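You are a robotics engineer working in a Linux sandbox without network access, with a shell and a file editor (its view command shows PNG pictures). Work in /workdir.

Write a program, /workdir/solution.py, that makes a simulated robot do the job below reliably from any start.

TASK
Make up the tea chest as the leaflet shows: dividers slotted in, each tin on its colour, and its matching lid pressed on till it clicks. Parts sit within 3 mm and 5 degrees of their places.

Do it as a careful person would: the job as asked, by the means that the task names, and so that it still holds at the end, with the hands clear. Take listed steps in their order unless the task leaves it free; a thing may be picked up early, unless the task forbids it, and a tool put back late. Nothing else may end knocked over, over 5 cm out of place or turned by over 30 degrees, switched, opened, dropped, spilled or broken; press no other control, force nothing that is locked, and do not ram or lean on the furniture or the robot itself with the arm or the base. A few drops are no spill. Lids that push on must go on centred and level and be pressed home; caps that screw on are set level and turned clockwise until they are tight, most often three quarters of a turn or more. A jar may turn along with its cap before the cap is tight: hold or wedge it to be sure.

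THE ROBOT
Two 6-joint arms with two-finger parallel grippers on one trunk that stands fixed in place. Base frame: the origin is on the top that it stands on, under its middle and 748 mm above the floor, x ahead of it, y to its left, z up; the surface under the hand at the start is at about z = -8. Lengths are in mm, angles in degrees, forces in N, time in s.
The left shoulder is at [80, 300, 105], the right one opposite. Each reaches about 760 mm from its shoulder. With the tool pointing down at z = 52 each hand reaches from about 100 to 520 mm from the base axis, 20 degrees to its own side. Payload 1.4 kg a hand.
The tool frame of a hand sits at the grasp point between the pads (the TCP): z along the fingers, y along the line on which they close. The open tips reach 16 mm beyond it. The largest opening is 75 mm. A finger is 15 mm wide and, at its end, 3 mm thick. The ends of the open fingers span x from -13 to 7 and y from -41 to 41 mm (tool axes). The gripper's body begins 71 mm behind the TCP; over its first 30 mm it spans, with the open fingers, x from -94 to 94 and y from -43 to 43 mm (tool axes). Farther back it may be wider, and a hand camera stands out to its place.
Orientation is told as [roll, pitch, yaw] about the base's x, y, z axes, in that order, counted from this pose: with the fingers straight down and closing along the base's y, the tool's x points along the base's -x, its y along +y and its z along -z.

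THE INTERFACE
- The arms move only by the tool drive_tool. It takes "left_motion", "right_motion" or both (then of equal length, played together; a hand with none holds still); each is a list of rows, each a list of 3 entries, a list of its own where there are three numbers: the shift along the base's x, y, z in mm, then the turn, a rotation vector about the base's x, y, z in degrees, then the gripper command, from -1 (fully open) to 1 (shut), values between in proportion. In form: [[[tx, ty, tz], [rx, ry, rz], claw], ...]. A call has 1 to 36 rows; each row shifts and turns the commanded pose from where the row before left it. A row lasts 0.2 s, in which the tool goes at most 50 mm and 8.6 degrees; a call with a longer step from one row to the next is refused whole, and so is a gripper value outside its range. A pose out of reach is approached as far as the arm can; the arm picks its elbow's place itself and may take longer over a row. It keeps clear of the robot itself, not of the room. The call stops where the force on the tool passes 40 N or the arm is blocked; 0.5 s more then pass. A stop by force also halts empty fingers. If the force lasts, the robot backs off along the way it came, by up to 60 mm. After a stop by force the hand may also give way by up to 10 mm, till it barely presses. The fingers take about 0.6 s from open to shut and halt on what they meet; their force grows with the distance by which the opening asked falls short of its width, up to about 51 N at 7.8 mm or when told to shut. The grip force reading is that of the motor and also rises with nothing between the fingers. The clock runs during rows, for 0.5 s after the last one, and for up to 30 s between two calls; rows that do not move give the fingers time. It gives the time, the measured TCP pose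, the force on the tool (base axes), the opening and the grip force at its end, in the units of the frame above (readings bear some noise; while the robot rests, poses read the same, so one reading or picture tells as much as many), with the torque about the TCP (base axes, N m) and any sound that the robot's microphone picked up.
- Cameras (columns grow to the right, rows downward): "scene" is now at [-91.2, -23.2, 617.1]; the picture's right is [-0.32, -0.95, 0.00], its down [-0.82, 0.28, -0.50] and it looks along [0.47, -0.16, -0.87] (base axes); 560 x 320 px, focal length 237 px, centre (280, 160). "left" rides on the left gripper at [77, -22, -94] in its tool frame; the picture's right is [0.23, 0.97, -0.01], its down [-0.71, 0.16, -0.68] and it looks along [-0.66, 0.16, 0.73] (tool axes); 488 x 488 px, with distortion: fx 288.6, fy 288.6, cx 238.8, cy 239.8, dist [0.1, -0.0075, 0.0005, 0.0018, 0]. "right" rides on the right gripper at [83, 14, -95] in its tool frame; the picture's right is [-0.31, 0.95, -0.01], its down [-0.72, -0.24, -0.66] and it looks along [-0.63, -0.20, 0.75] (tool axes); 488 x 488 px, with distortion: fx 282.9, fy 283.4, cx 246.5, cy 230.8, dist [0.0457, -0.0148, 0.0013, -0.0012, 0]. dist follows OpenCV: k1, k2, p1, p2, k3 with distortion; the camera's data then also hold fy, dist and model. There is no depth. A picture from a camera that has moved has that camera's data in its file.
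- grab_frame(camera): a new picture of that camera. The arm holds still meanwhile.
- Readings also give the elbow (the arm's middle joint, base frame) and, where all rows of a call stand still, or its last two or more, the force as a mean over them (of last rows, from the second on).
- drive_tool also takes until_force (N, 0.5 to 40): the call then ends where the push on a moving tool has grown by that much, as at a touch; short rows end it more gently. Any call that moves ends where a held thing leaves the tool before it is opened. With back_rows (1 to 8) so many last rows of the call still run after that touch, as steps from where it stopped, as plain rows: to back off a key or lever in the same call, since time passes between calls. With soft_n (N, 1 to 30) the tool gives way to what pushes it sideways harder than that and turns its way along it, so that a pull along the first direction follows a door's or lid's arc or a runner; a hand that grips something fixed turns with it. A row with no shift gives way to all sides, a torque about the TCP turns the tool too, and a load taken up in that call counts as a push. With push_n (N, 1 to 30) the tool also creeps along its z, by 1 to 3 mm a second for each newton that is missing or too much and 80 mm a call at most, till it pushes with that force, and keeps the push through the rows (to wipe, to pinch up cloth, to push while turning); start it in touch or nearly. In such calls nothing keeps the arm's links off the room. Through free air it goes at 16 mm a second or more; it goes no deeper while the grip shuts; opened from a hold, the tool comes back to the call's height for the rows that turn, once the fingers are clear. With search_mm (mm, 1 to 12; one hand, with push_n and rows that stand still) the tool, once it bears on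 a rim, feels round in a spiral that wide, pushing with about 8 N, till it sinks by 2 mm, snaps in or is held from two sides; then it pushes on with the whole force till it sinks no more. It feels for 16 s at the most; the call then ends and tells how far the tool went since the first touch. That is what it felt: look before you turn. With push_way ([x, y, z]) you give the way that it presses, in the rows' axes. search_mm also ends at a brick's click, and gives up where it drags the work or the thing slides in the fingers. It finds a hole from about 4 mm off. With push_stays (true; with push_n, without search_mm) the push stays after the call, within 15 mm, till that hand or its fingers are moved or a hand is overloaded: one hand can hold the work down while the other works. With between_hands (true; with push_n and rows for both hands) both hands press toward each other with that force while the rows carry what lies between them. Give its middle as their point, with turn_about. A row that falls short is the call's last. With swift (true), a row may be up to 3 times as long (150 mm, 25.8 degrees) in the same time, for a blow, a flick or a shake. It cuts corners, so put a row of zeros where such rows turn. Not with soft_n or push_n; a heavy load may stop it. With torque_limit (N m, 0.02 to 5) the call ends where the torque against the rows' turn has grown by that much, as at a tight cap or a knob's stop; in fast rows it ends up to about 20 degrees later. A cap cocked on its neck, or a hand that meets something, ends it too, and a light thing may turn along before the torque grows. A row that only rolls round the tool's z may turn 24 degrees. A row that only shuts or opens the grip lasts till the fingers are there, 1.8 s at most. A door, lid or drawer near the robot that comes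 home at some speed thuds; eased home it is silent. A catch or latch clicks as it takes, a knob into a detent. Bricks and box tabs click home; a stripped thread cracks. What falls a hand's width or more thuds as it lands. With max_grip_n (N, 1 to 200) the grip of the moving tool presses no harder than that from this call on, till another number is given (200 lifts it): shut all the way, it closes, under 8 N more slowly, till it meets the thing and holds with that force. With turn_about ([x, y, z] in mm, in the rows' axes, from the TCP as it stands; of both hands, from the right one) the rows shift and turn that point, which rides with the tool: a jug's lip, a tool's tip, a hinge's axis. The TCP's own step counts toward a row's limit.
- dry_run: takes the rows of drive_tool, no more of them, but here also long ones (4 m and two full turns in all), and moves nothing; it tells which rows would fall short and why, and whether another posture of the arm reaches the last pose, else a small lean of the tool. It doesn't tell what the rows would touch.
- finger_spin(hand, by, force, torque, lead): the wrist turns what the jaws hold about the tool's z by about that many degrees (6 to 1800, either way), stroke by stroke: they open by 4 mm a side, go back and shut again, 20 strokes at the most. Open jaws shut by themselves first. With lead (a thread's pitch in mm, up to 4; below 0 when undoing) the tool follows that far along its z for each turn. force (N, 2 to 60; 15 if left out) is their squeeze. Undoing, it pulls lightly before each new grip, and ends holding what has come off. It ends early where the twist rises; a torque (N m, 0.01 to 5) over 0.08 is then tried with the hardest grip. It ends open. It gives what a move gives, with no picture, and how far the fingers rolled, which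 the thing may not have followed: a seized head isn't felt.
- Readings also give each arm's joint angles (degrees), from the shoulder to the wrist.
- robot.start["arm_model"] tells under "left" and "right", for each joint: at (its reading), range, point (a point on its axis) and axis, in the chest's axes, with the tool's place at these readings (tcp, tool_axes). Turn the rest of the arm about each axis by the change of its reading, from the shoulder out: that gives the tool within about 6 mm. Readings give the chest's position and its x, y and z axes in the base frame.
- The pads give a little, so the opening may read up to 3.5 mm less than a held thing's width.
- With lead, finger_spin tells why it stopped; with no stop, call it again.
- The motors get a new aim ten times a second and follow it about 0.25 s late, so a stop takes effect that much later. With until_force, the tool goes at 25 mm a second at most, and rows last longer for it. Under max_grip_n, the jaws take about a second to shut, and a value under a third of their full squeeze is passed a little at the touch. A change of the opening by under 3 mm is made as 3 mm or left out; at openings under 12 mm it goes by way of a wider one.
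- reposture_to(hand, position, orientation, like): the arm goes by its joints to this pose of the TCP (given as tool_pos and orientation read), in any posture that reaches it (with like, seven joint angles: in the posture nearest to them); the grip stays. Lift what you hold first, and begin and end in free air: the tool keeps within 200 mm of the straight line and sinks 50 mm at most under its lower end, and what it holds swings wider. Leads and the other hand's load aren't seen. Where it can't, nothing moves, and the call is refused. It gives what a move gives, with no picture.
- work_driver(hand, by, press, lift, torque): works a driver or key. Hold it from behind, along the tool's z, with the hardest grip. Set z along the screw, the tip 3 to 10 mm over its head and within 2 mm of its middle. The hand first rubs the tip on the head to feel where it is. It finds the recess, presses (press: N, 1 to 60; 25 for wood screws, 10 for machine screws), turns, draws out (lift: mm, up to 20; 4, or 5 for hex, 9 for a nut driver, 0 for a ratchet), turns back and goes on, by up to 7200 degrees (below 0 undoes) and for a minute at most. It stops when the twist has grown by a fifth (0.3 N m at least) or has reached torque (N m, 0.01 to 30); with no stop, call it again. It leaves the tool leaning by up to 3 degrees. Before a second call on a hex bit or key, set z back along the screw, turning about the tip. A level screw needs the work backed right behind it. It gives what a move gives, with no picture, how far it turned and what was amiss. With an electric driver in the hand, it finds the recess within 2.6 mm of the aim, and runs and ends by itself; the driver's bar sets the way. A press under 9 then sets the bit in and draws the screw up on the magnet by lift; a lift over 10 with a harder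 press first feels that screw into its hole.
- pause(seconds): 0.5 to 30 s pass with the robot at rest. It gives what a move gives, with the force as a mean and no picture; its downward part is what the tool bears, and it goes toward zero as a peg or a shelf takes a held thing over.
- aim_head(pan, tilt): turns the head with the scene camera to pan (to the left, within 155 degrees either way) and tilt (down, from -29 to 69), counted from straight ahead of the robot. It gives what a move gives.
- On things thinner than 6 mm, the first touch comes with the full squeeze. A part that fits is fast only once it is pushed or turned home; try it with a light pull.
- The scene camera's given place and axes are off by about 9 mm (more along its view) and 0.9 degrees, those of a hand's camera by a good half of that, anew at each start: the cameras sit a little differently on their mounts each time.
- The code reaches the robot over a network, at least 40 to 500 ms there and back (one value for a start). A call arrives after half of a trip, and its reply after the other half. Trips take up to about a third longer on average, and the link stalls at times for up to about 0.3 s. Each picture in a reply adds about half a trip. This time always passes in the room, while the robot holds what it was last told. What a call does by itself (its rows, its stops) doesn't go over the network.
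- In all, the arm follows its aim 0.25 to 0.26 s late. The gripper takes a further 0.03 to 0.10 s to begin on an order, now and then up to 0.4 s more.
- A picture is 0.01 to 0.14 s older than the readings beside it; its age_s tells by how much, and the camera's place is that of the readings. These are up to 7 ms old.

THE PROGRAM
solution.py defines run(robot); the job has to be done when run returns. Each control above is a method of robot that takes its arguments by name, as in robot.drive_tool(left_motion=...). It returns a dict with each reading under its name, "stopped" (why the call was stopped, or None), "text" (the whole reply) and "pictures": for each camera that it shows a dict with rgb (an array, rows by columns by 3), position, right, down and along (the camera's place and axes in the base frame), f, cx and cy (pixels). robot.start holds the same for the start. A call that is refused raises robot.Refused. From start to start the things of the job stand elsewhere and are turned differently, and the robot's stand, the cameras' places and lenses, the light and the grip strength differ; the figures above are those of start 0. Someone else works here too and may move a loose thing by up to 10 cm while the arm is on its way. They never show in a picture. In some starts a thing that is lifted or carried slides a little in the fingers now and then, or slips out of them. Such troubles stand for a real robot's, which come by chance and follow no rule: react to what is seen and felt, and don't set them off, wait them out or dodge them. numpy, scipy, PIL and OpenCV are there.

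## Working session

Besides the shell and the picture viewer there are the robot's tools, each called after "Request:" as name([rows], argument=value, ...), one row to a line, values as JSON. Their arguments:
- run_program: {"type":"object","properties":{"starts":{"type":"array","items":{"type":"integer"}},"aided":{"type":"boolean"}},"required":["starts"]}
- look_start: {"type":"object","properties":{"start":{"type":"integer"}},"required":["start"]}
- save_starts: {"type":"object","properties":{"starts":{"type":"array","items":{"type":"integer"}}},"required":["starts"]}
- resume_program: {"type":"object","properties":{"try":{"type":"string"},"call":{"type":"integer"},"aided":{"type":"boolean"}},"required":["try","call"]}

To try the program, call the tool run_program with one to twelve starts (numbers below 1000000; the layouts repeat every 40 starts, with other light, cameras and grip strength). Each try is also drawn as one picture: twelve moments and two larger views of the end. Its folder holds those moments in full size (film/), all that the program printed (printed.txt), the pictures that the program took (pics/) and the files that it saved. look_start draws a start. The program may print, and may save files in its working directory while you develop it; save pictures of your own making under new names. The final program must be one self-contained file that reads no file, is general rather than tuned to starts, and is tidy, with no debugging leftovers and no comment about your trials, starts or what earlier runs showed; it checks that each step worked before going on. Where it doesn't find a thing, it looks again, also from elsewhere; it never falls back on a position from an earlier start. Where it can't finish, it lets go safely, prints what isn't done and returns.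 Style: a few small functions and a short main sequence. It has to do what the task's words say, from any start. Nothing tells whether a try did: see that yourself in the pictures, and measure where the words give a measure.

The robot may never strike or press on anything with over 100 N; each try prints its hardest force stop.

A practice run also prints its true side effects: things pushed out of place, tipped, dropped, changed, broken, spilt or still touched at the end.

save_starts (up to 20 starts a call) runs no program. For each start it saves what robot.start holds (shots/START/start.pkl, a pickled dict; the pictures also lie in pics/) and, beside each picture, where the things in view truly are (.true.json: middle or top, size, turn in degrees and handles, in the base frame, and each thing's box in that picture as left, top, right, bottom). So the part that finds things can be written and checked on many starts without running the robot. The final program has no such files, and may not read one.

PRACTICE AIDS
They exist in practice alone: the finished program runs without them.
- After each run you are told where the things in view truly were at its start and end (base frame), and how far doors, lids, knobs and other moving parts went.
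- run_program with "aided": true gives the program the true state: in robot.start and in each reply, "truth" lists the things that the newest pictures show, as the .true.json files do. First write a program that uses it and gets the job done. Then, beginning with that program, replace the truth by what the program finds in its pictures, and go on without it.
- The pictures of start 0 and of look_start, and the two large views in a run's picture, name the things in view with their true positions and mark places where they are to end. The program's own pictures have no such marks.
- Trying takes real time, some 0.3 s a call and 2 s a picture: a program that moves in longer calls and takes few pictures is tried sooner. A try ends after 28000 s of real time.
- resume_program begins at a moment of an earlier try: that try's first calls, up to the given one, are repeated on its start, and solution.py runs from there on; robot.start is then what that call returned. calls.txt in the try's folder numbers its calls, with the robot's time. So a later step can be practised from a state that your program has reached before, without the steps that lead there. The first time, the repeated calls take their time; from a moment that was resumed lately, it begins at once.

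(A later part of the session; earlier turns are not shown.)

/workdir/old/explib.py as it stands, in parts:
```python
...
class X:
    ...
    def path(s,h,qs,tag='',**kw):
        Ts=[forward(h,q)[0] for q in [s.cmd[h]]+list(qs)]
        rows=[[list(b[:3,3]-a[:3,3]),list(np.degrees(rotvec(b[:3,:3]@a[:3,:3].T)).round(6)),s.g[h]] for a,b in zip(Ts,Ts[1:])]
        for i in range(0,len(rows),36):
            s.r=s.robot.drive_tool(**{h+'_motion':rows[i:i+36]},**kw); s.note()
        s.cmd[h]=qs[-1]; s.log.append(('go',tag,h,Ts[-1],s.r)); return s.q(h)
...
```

View /tmp/ends37.png

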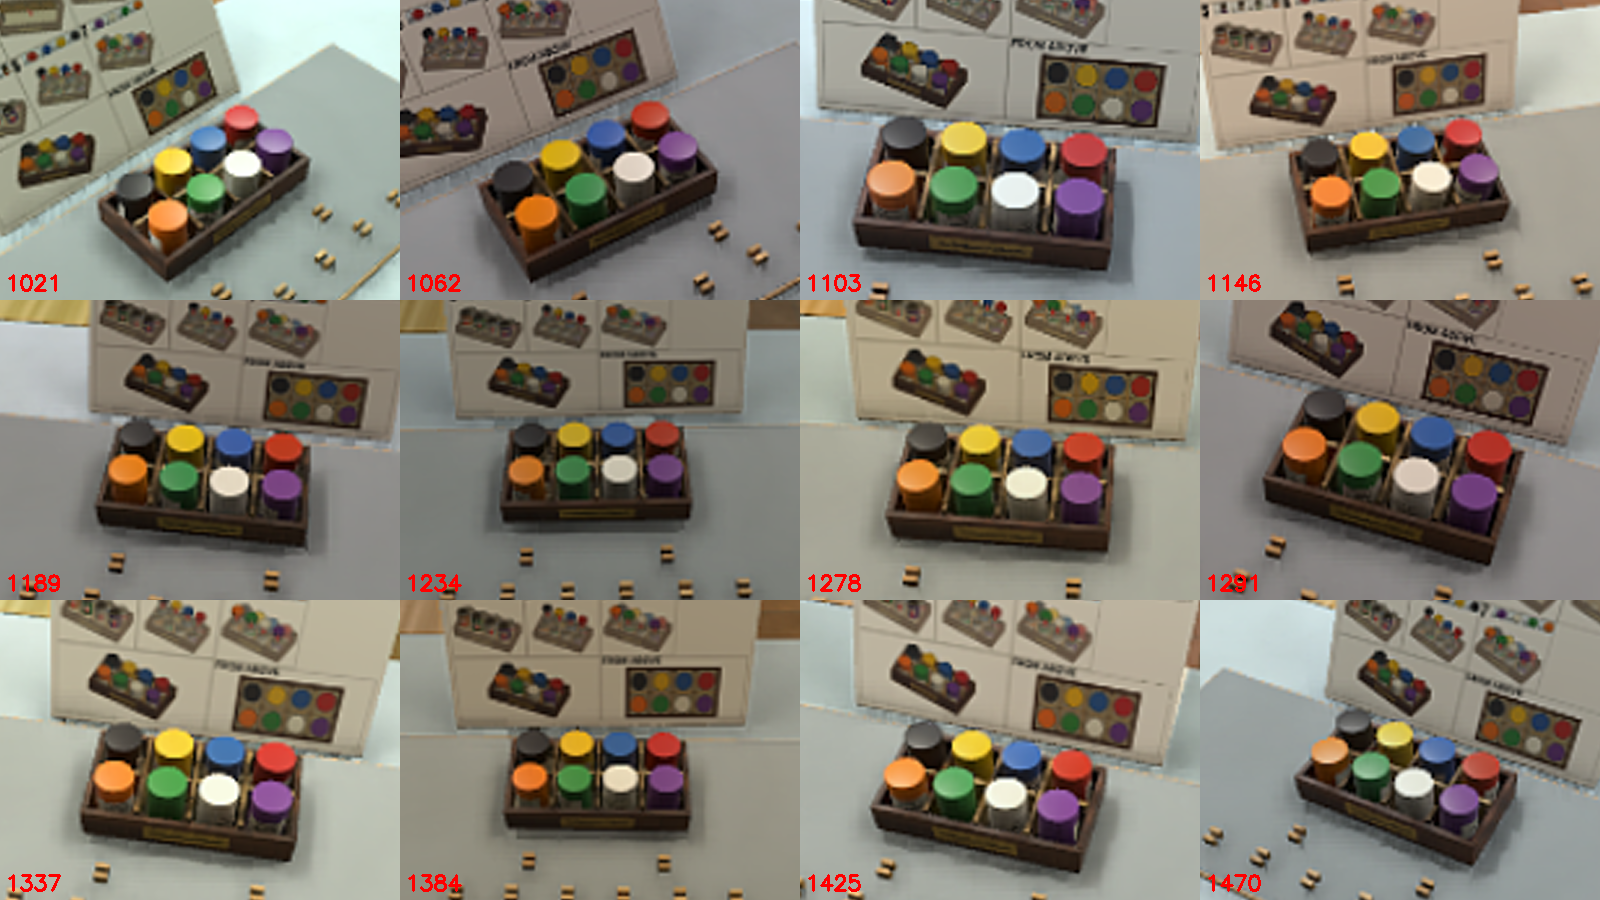

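View /tmp/A.png

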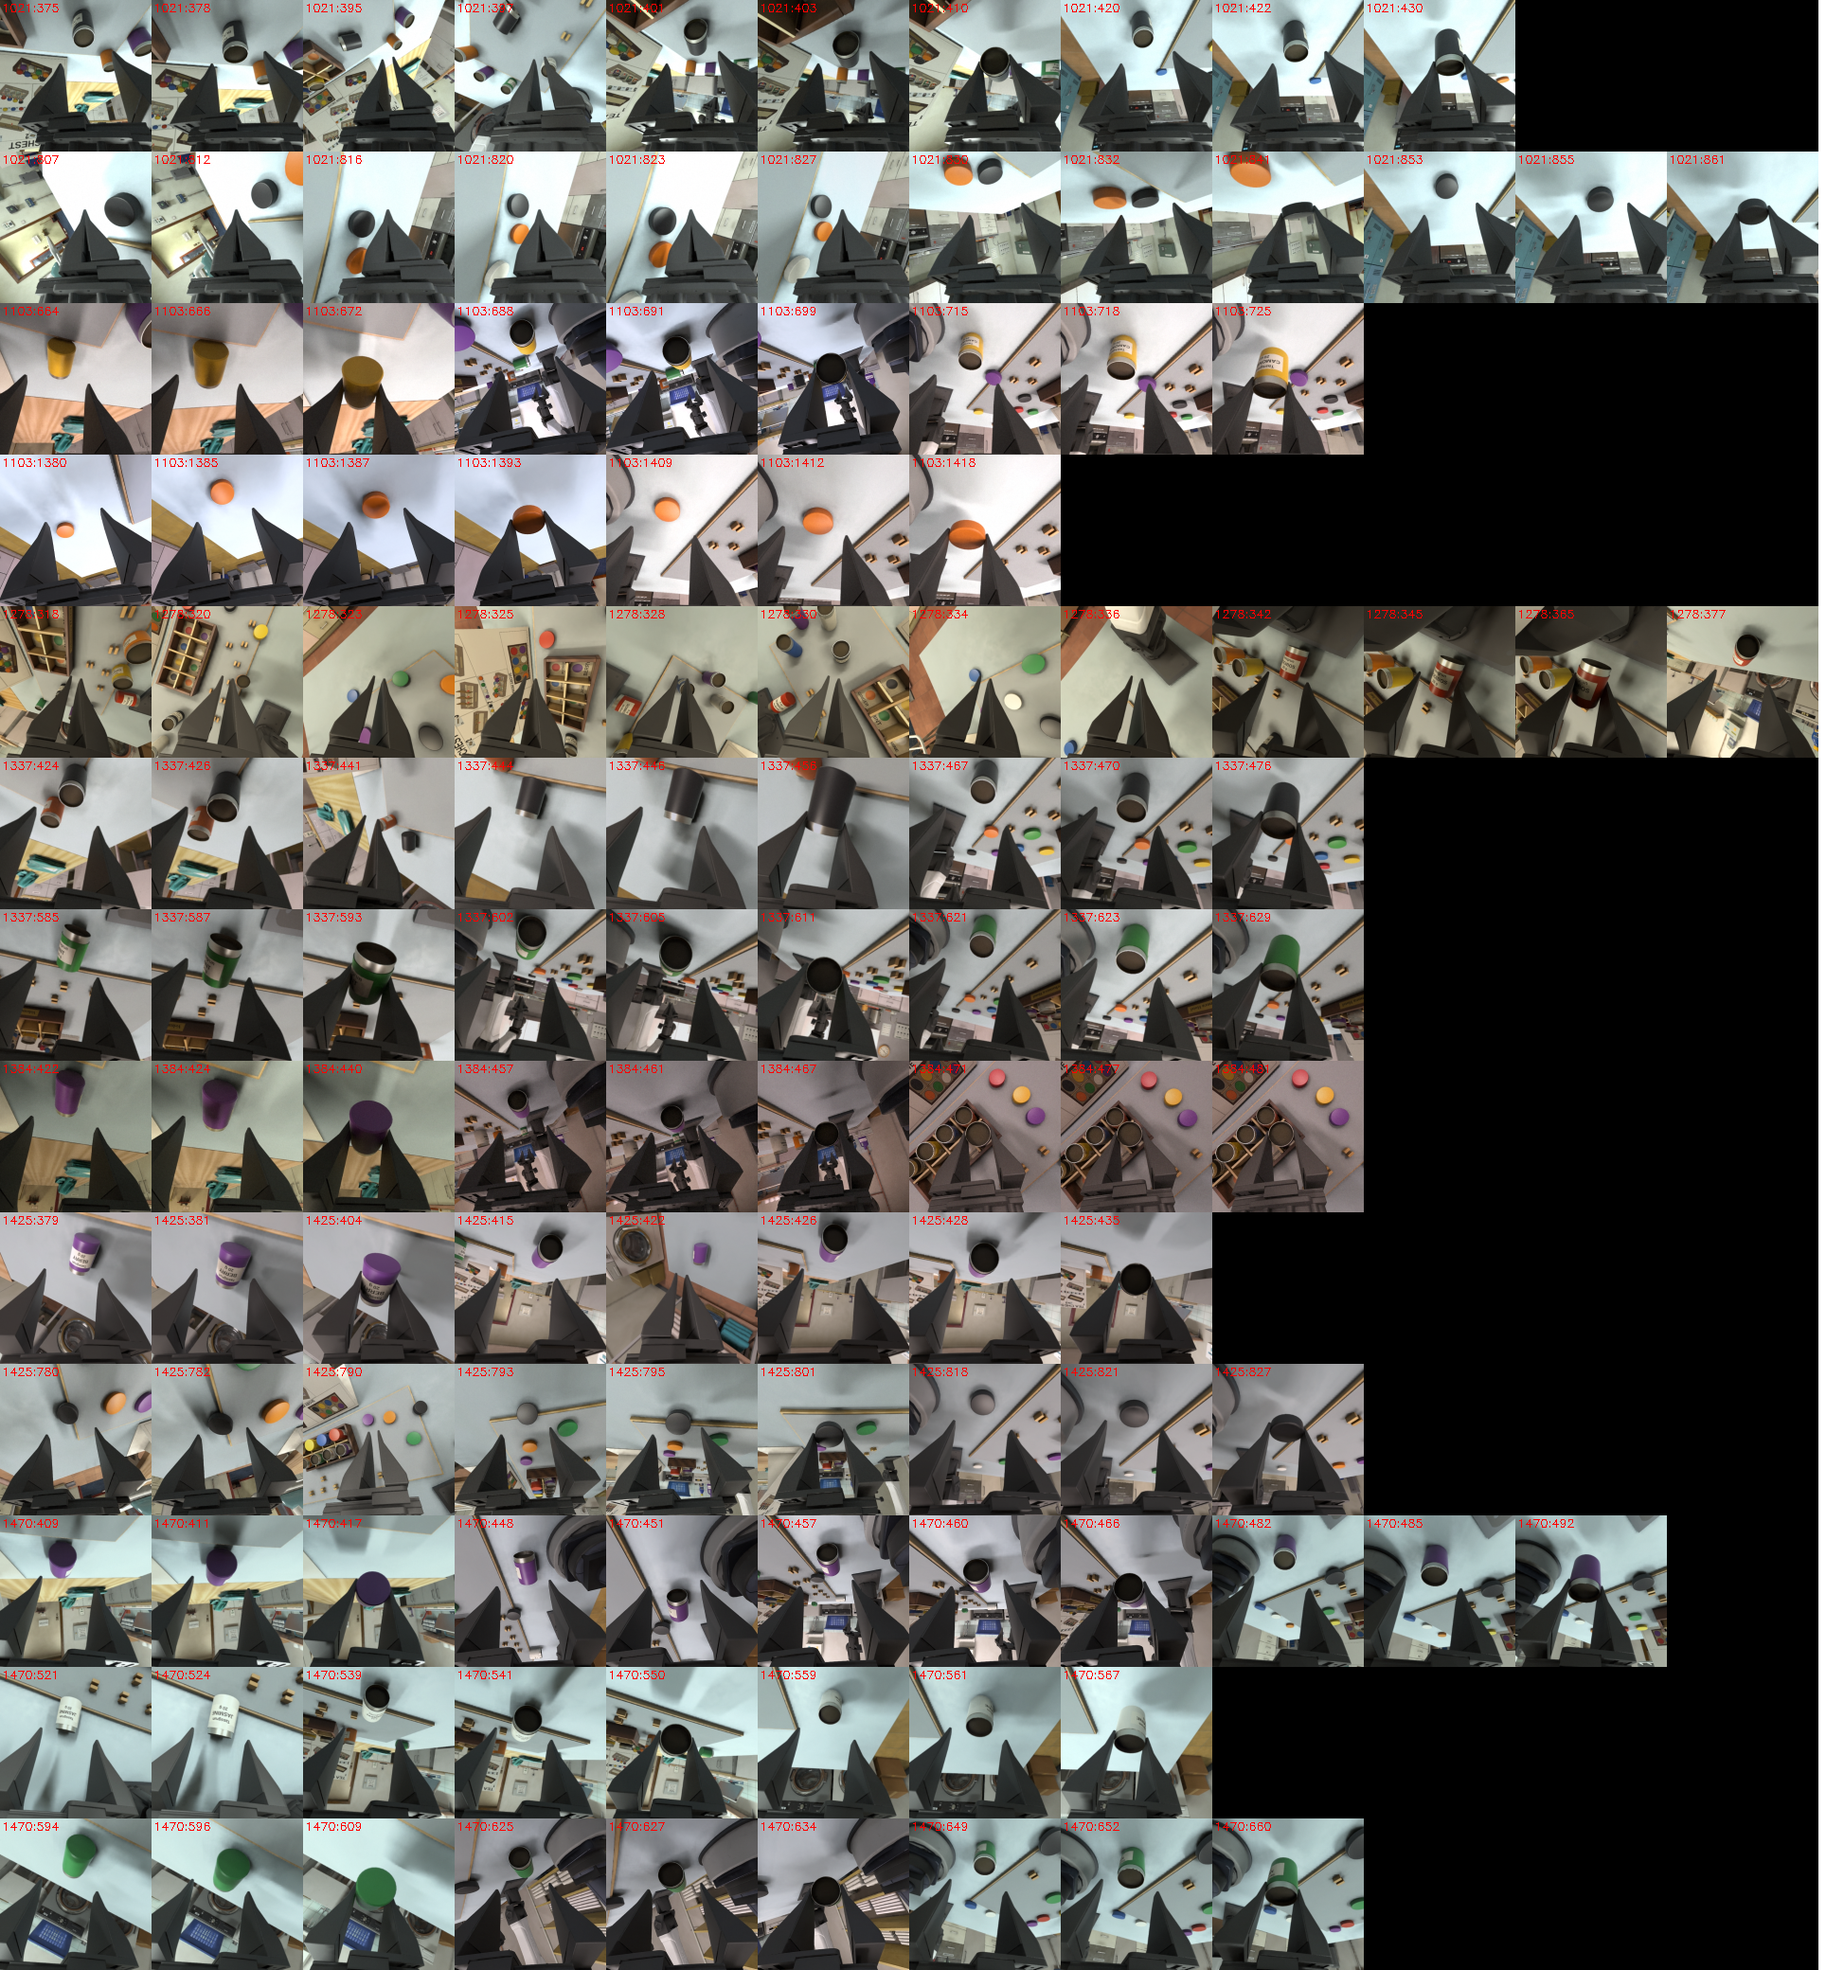

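View /tmp/C.png

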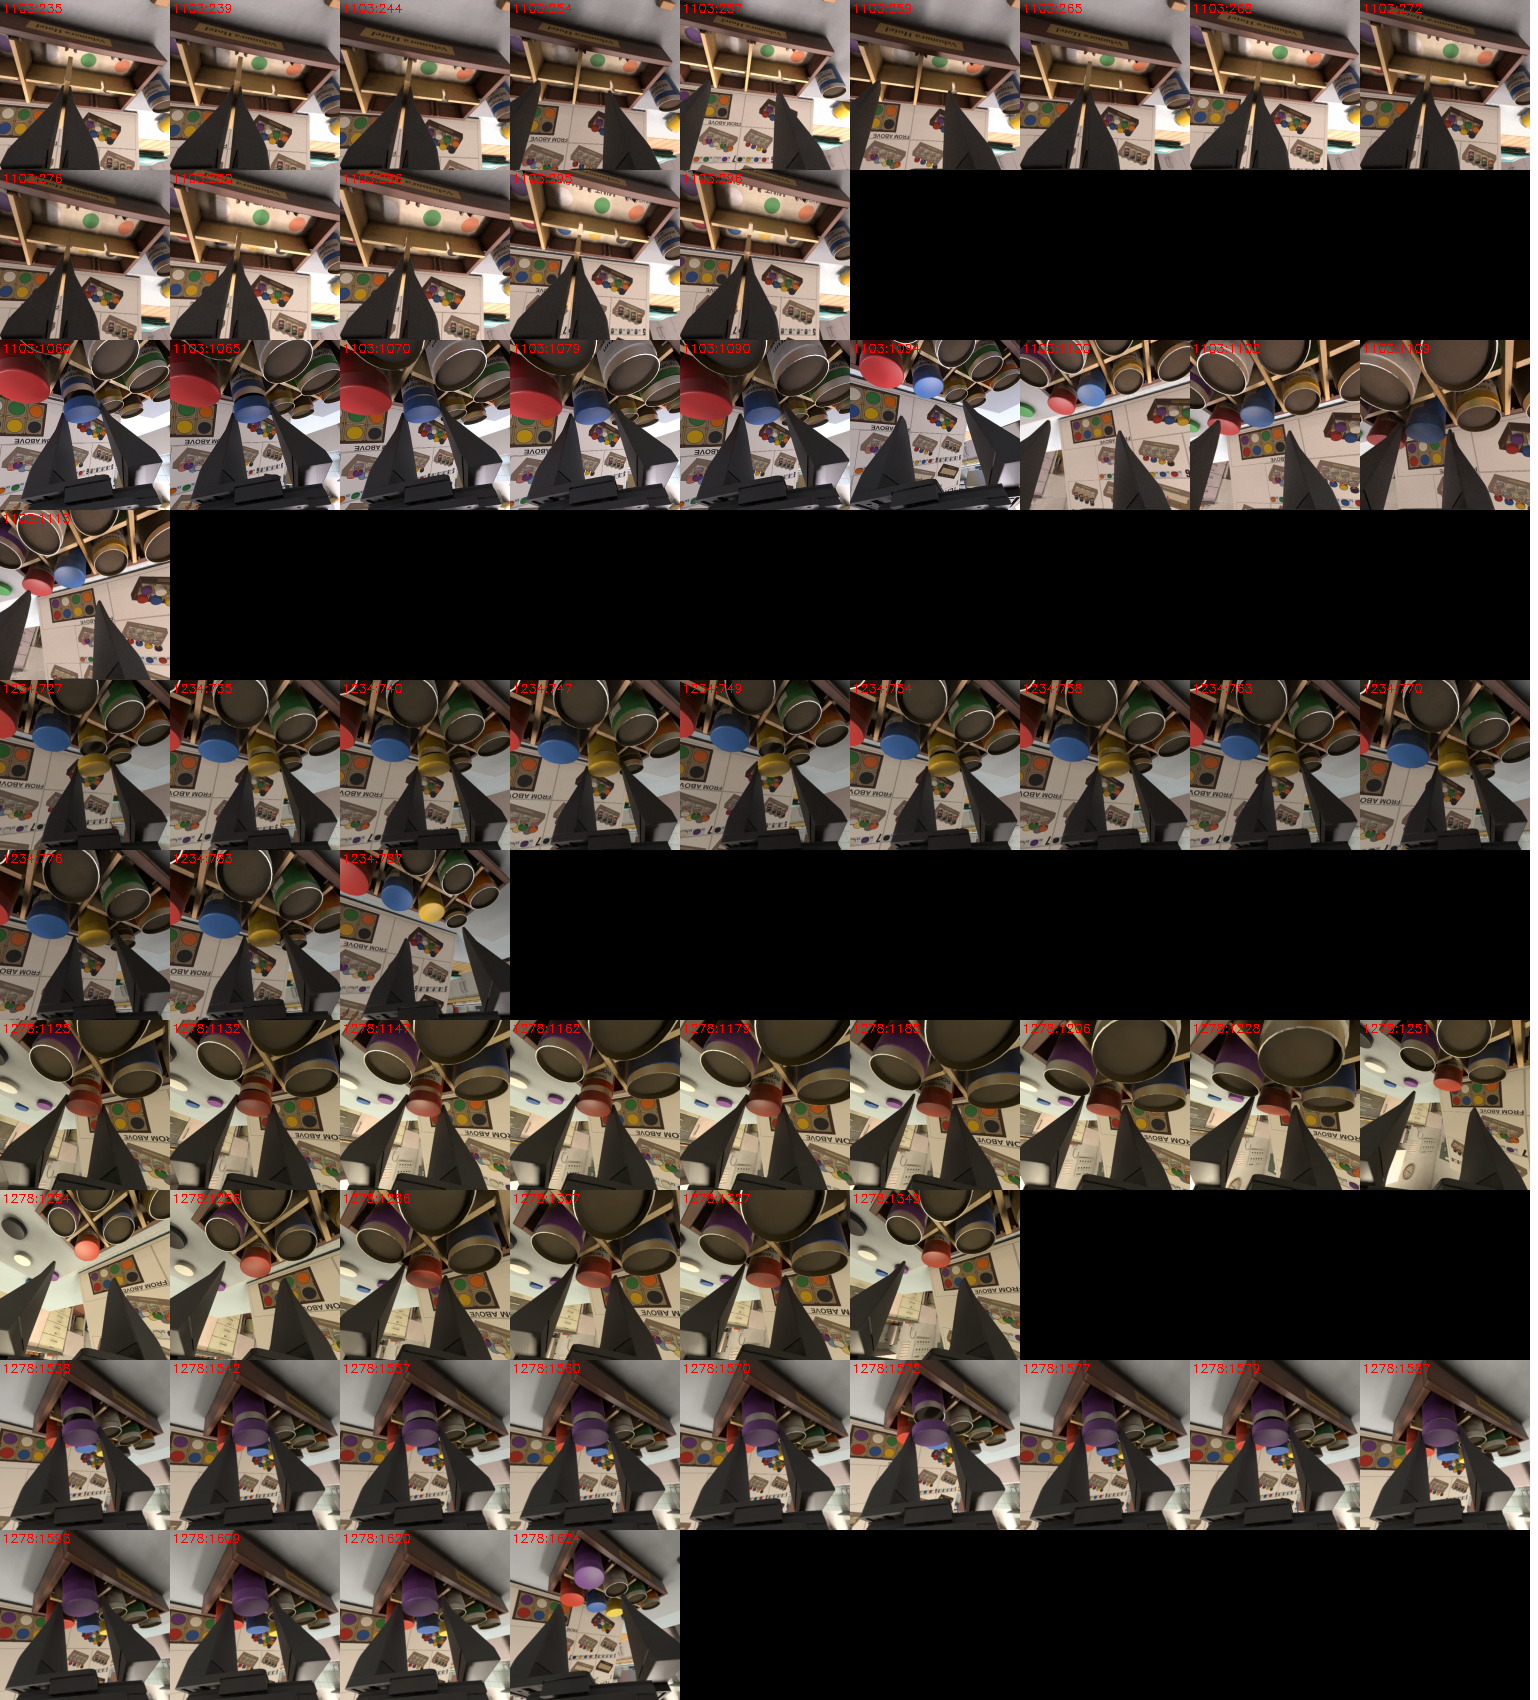

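View /tmp/B.png

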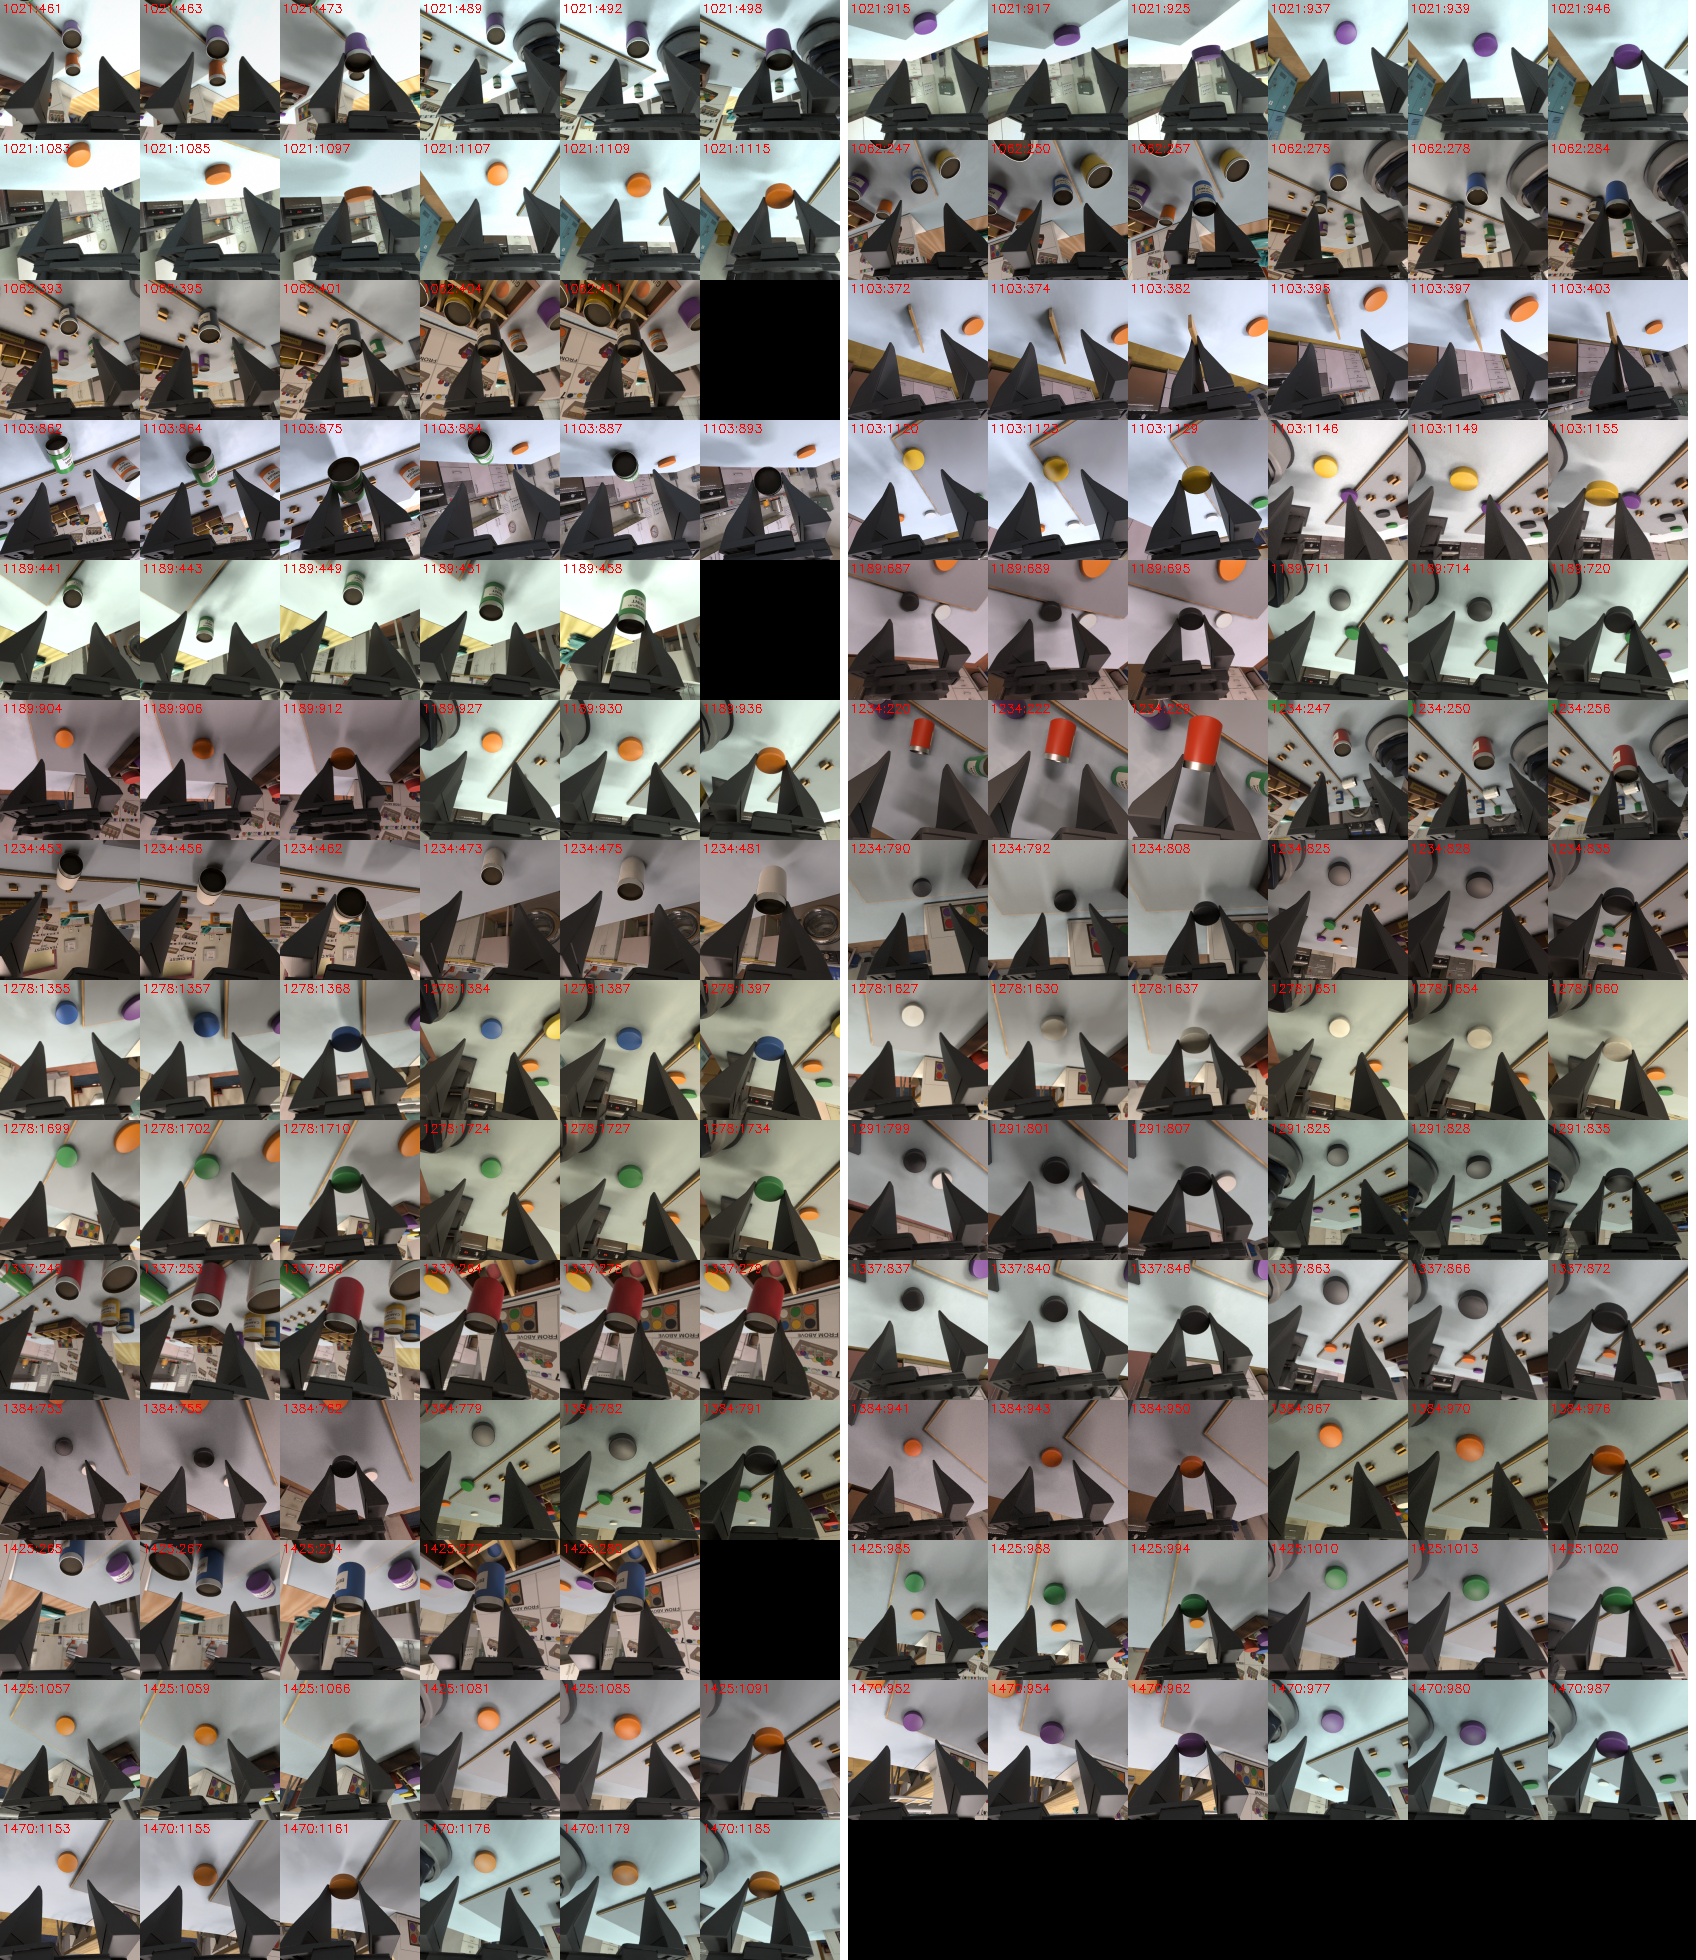

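```bash
cd /workdir/runs; head -5 037_start1021/calls.txt; sed -n 372,400p 037_start1021/calls.txt | cut -c1-220; for d in 037_*; do cmp $d/solution.py ../solution.py; echo $d $(wc -l < $d/calls.txt) $(tail -1 $d/calls.txt | cut -c1-80); done; cat 037_*/calls.txt | sed -E 's/[-0-9.]+//g' | cut -c1-100 | sort | uniq -c | sort -rn | head -20
```

```text
1 3.5 s pause
2 4.5 s reposture_to
3 8.4 s drive_tool
4 9.8 s pause
5 10.9 s reposture_to
372 935.2 s drive_tool
373 935.6 s grab_frame
374 937.3 s drive_tool
375 939.4 s drive_tool
376 940.7 s drive_tool
377 942.0 s drive_tool
378 944.4 s drive_tool
379 946.4 s drive_tool
380 949.5 s drive_tool
381 949.9 s grab_frame
382 958.5 s drive_tool
383 962.9 s drive_tool
384 965.2 s drive_tool
385 965.6 s grab_frame
386 968.7 s drive_tool
387 970.0 s drive_tool
388 971.7 s drive_tool
389 973.0 s drive_tool
390 973.4 s grab_frame
391 975.3 s drive_tool
392 978.4 s drive_tool
393 978.7 s grab_frame
394 980.4 s drive_tool
395 981.7 s drive_tool
396 982.9 s drive_tool
397 984.4 s drive_tool
398 985.7 s drive_tool
399 987.0 s drive_tool
400 988.5 s drive_tool
037_start1021 1122 1122 2358.9 s drive_tool
037_start1062 947 947 1525.7 s drive_tool
037_start1103 1414 1414 2628.4 s drive_tool
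037_start1146 884 884 1444.8 s drive_tool
037_start1189 936 936 1815.7 s drive_tool
037_start1234 1072 1072 1736.4 s drive_tool
037_start1278 1786 1786 2803.2 s drive_tool
037_start1291 1028 1028 1810.3 s drive_tool
037_start1337 1094 1094 1881.4 s drive_tool
037_start1384 987 987 1793.2 s drive_tool
037_start1425 1125 1125 1995.1 s drive_tool
037_start1470 1196 1196 2037.2 s drive_tool
  10370   s drive_tool
   2760   s grab_frame
    160   s reposture_to
    160   s pause
    141   s dry_run
```

```bash
cd /workdir/runs; export OMP_NUM_THREADS=1
python3 - <<'EOF'
import cv2, numpy as np, glob, os, pickle
T=[]
for s in (1021,1103,1234,1278,1337,1384,1425,1470):
    im=cv2.imread(glob.glob(f'037_start{s}/film/00_*')[0])[17:383]
    im=cv2.resize(im,None,fx=1.45,fy=1.45,interpolation=cv2.INTER_CUBIC)[60:520]
    cv2.putText(im,str(s),(5,25),0,.8,(0,0,255),2); T.append(im)
cv2.imwrite('/tmp/starts37.png',np.vstack([np.hstack(T[i:i+2]) for i in range(0,8,2)]))
def strip(s,a,b):
    fs=sorted([f for f in glob.glob(f'037_start{s}/pics/*.png') if 'scene' not in f and a<=int(os.path.basename(f).split('_')[0])<=b],key=lambda f:int(os.path.basename(f).split('_')[0]))
    out=[]
    for f in fs:
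        t=cv2.resize(cv2.imread(f),(170,170),interpolation=cv2.INTER_AREA)
        cv2.putText(t,f"{s}:{os.path.basename(f).split('_')[0]}",(2,12),0,.4,(0,0,255),1); out.append(t)
    while len(out)%11: out.append(np.zeros((170,170,3),np.uint8))
    return [np.hstack(out[i:i+11]) for i in range(0,len(out),11)]
cv2.imwrite('/tmp/D.png',np.vstack(strip(1103,0,234)+strip(1103,299,371)))
cv2.imwrite('/tmp/E.png',np.vstack(strip(1278,0,420)))
EOF
```

```text
(no output)
```

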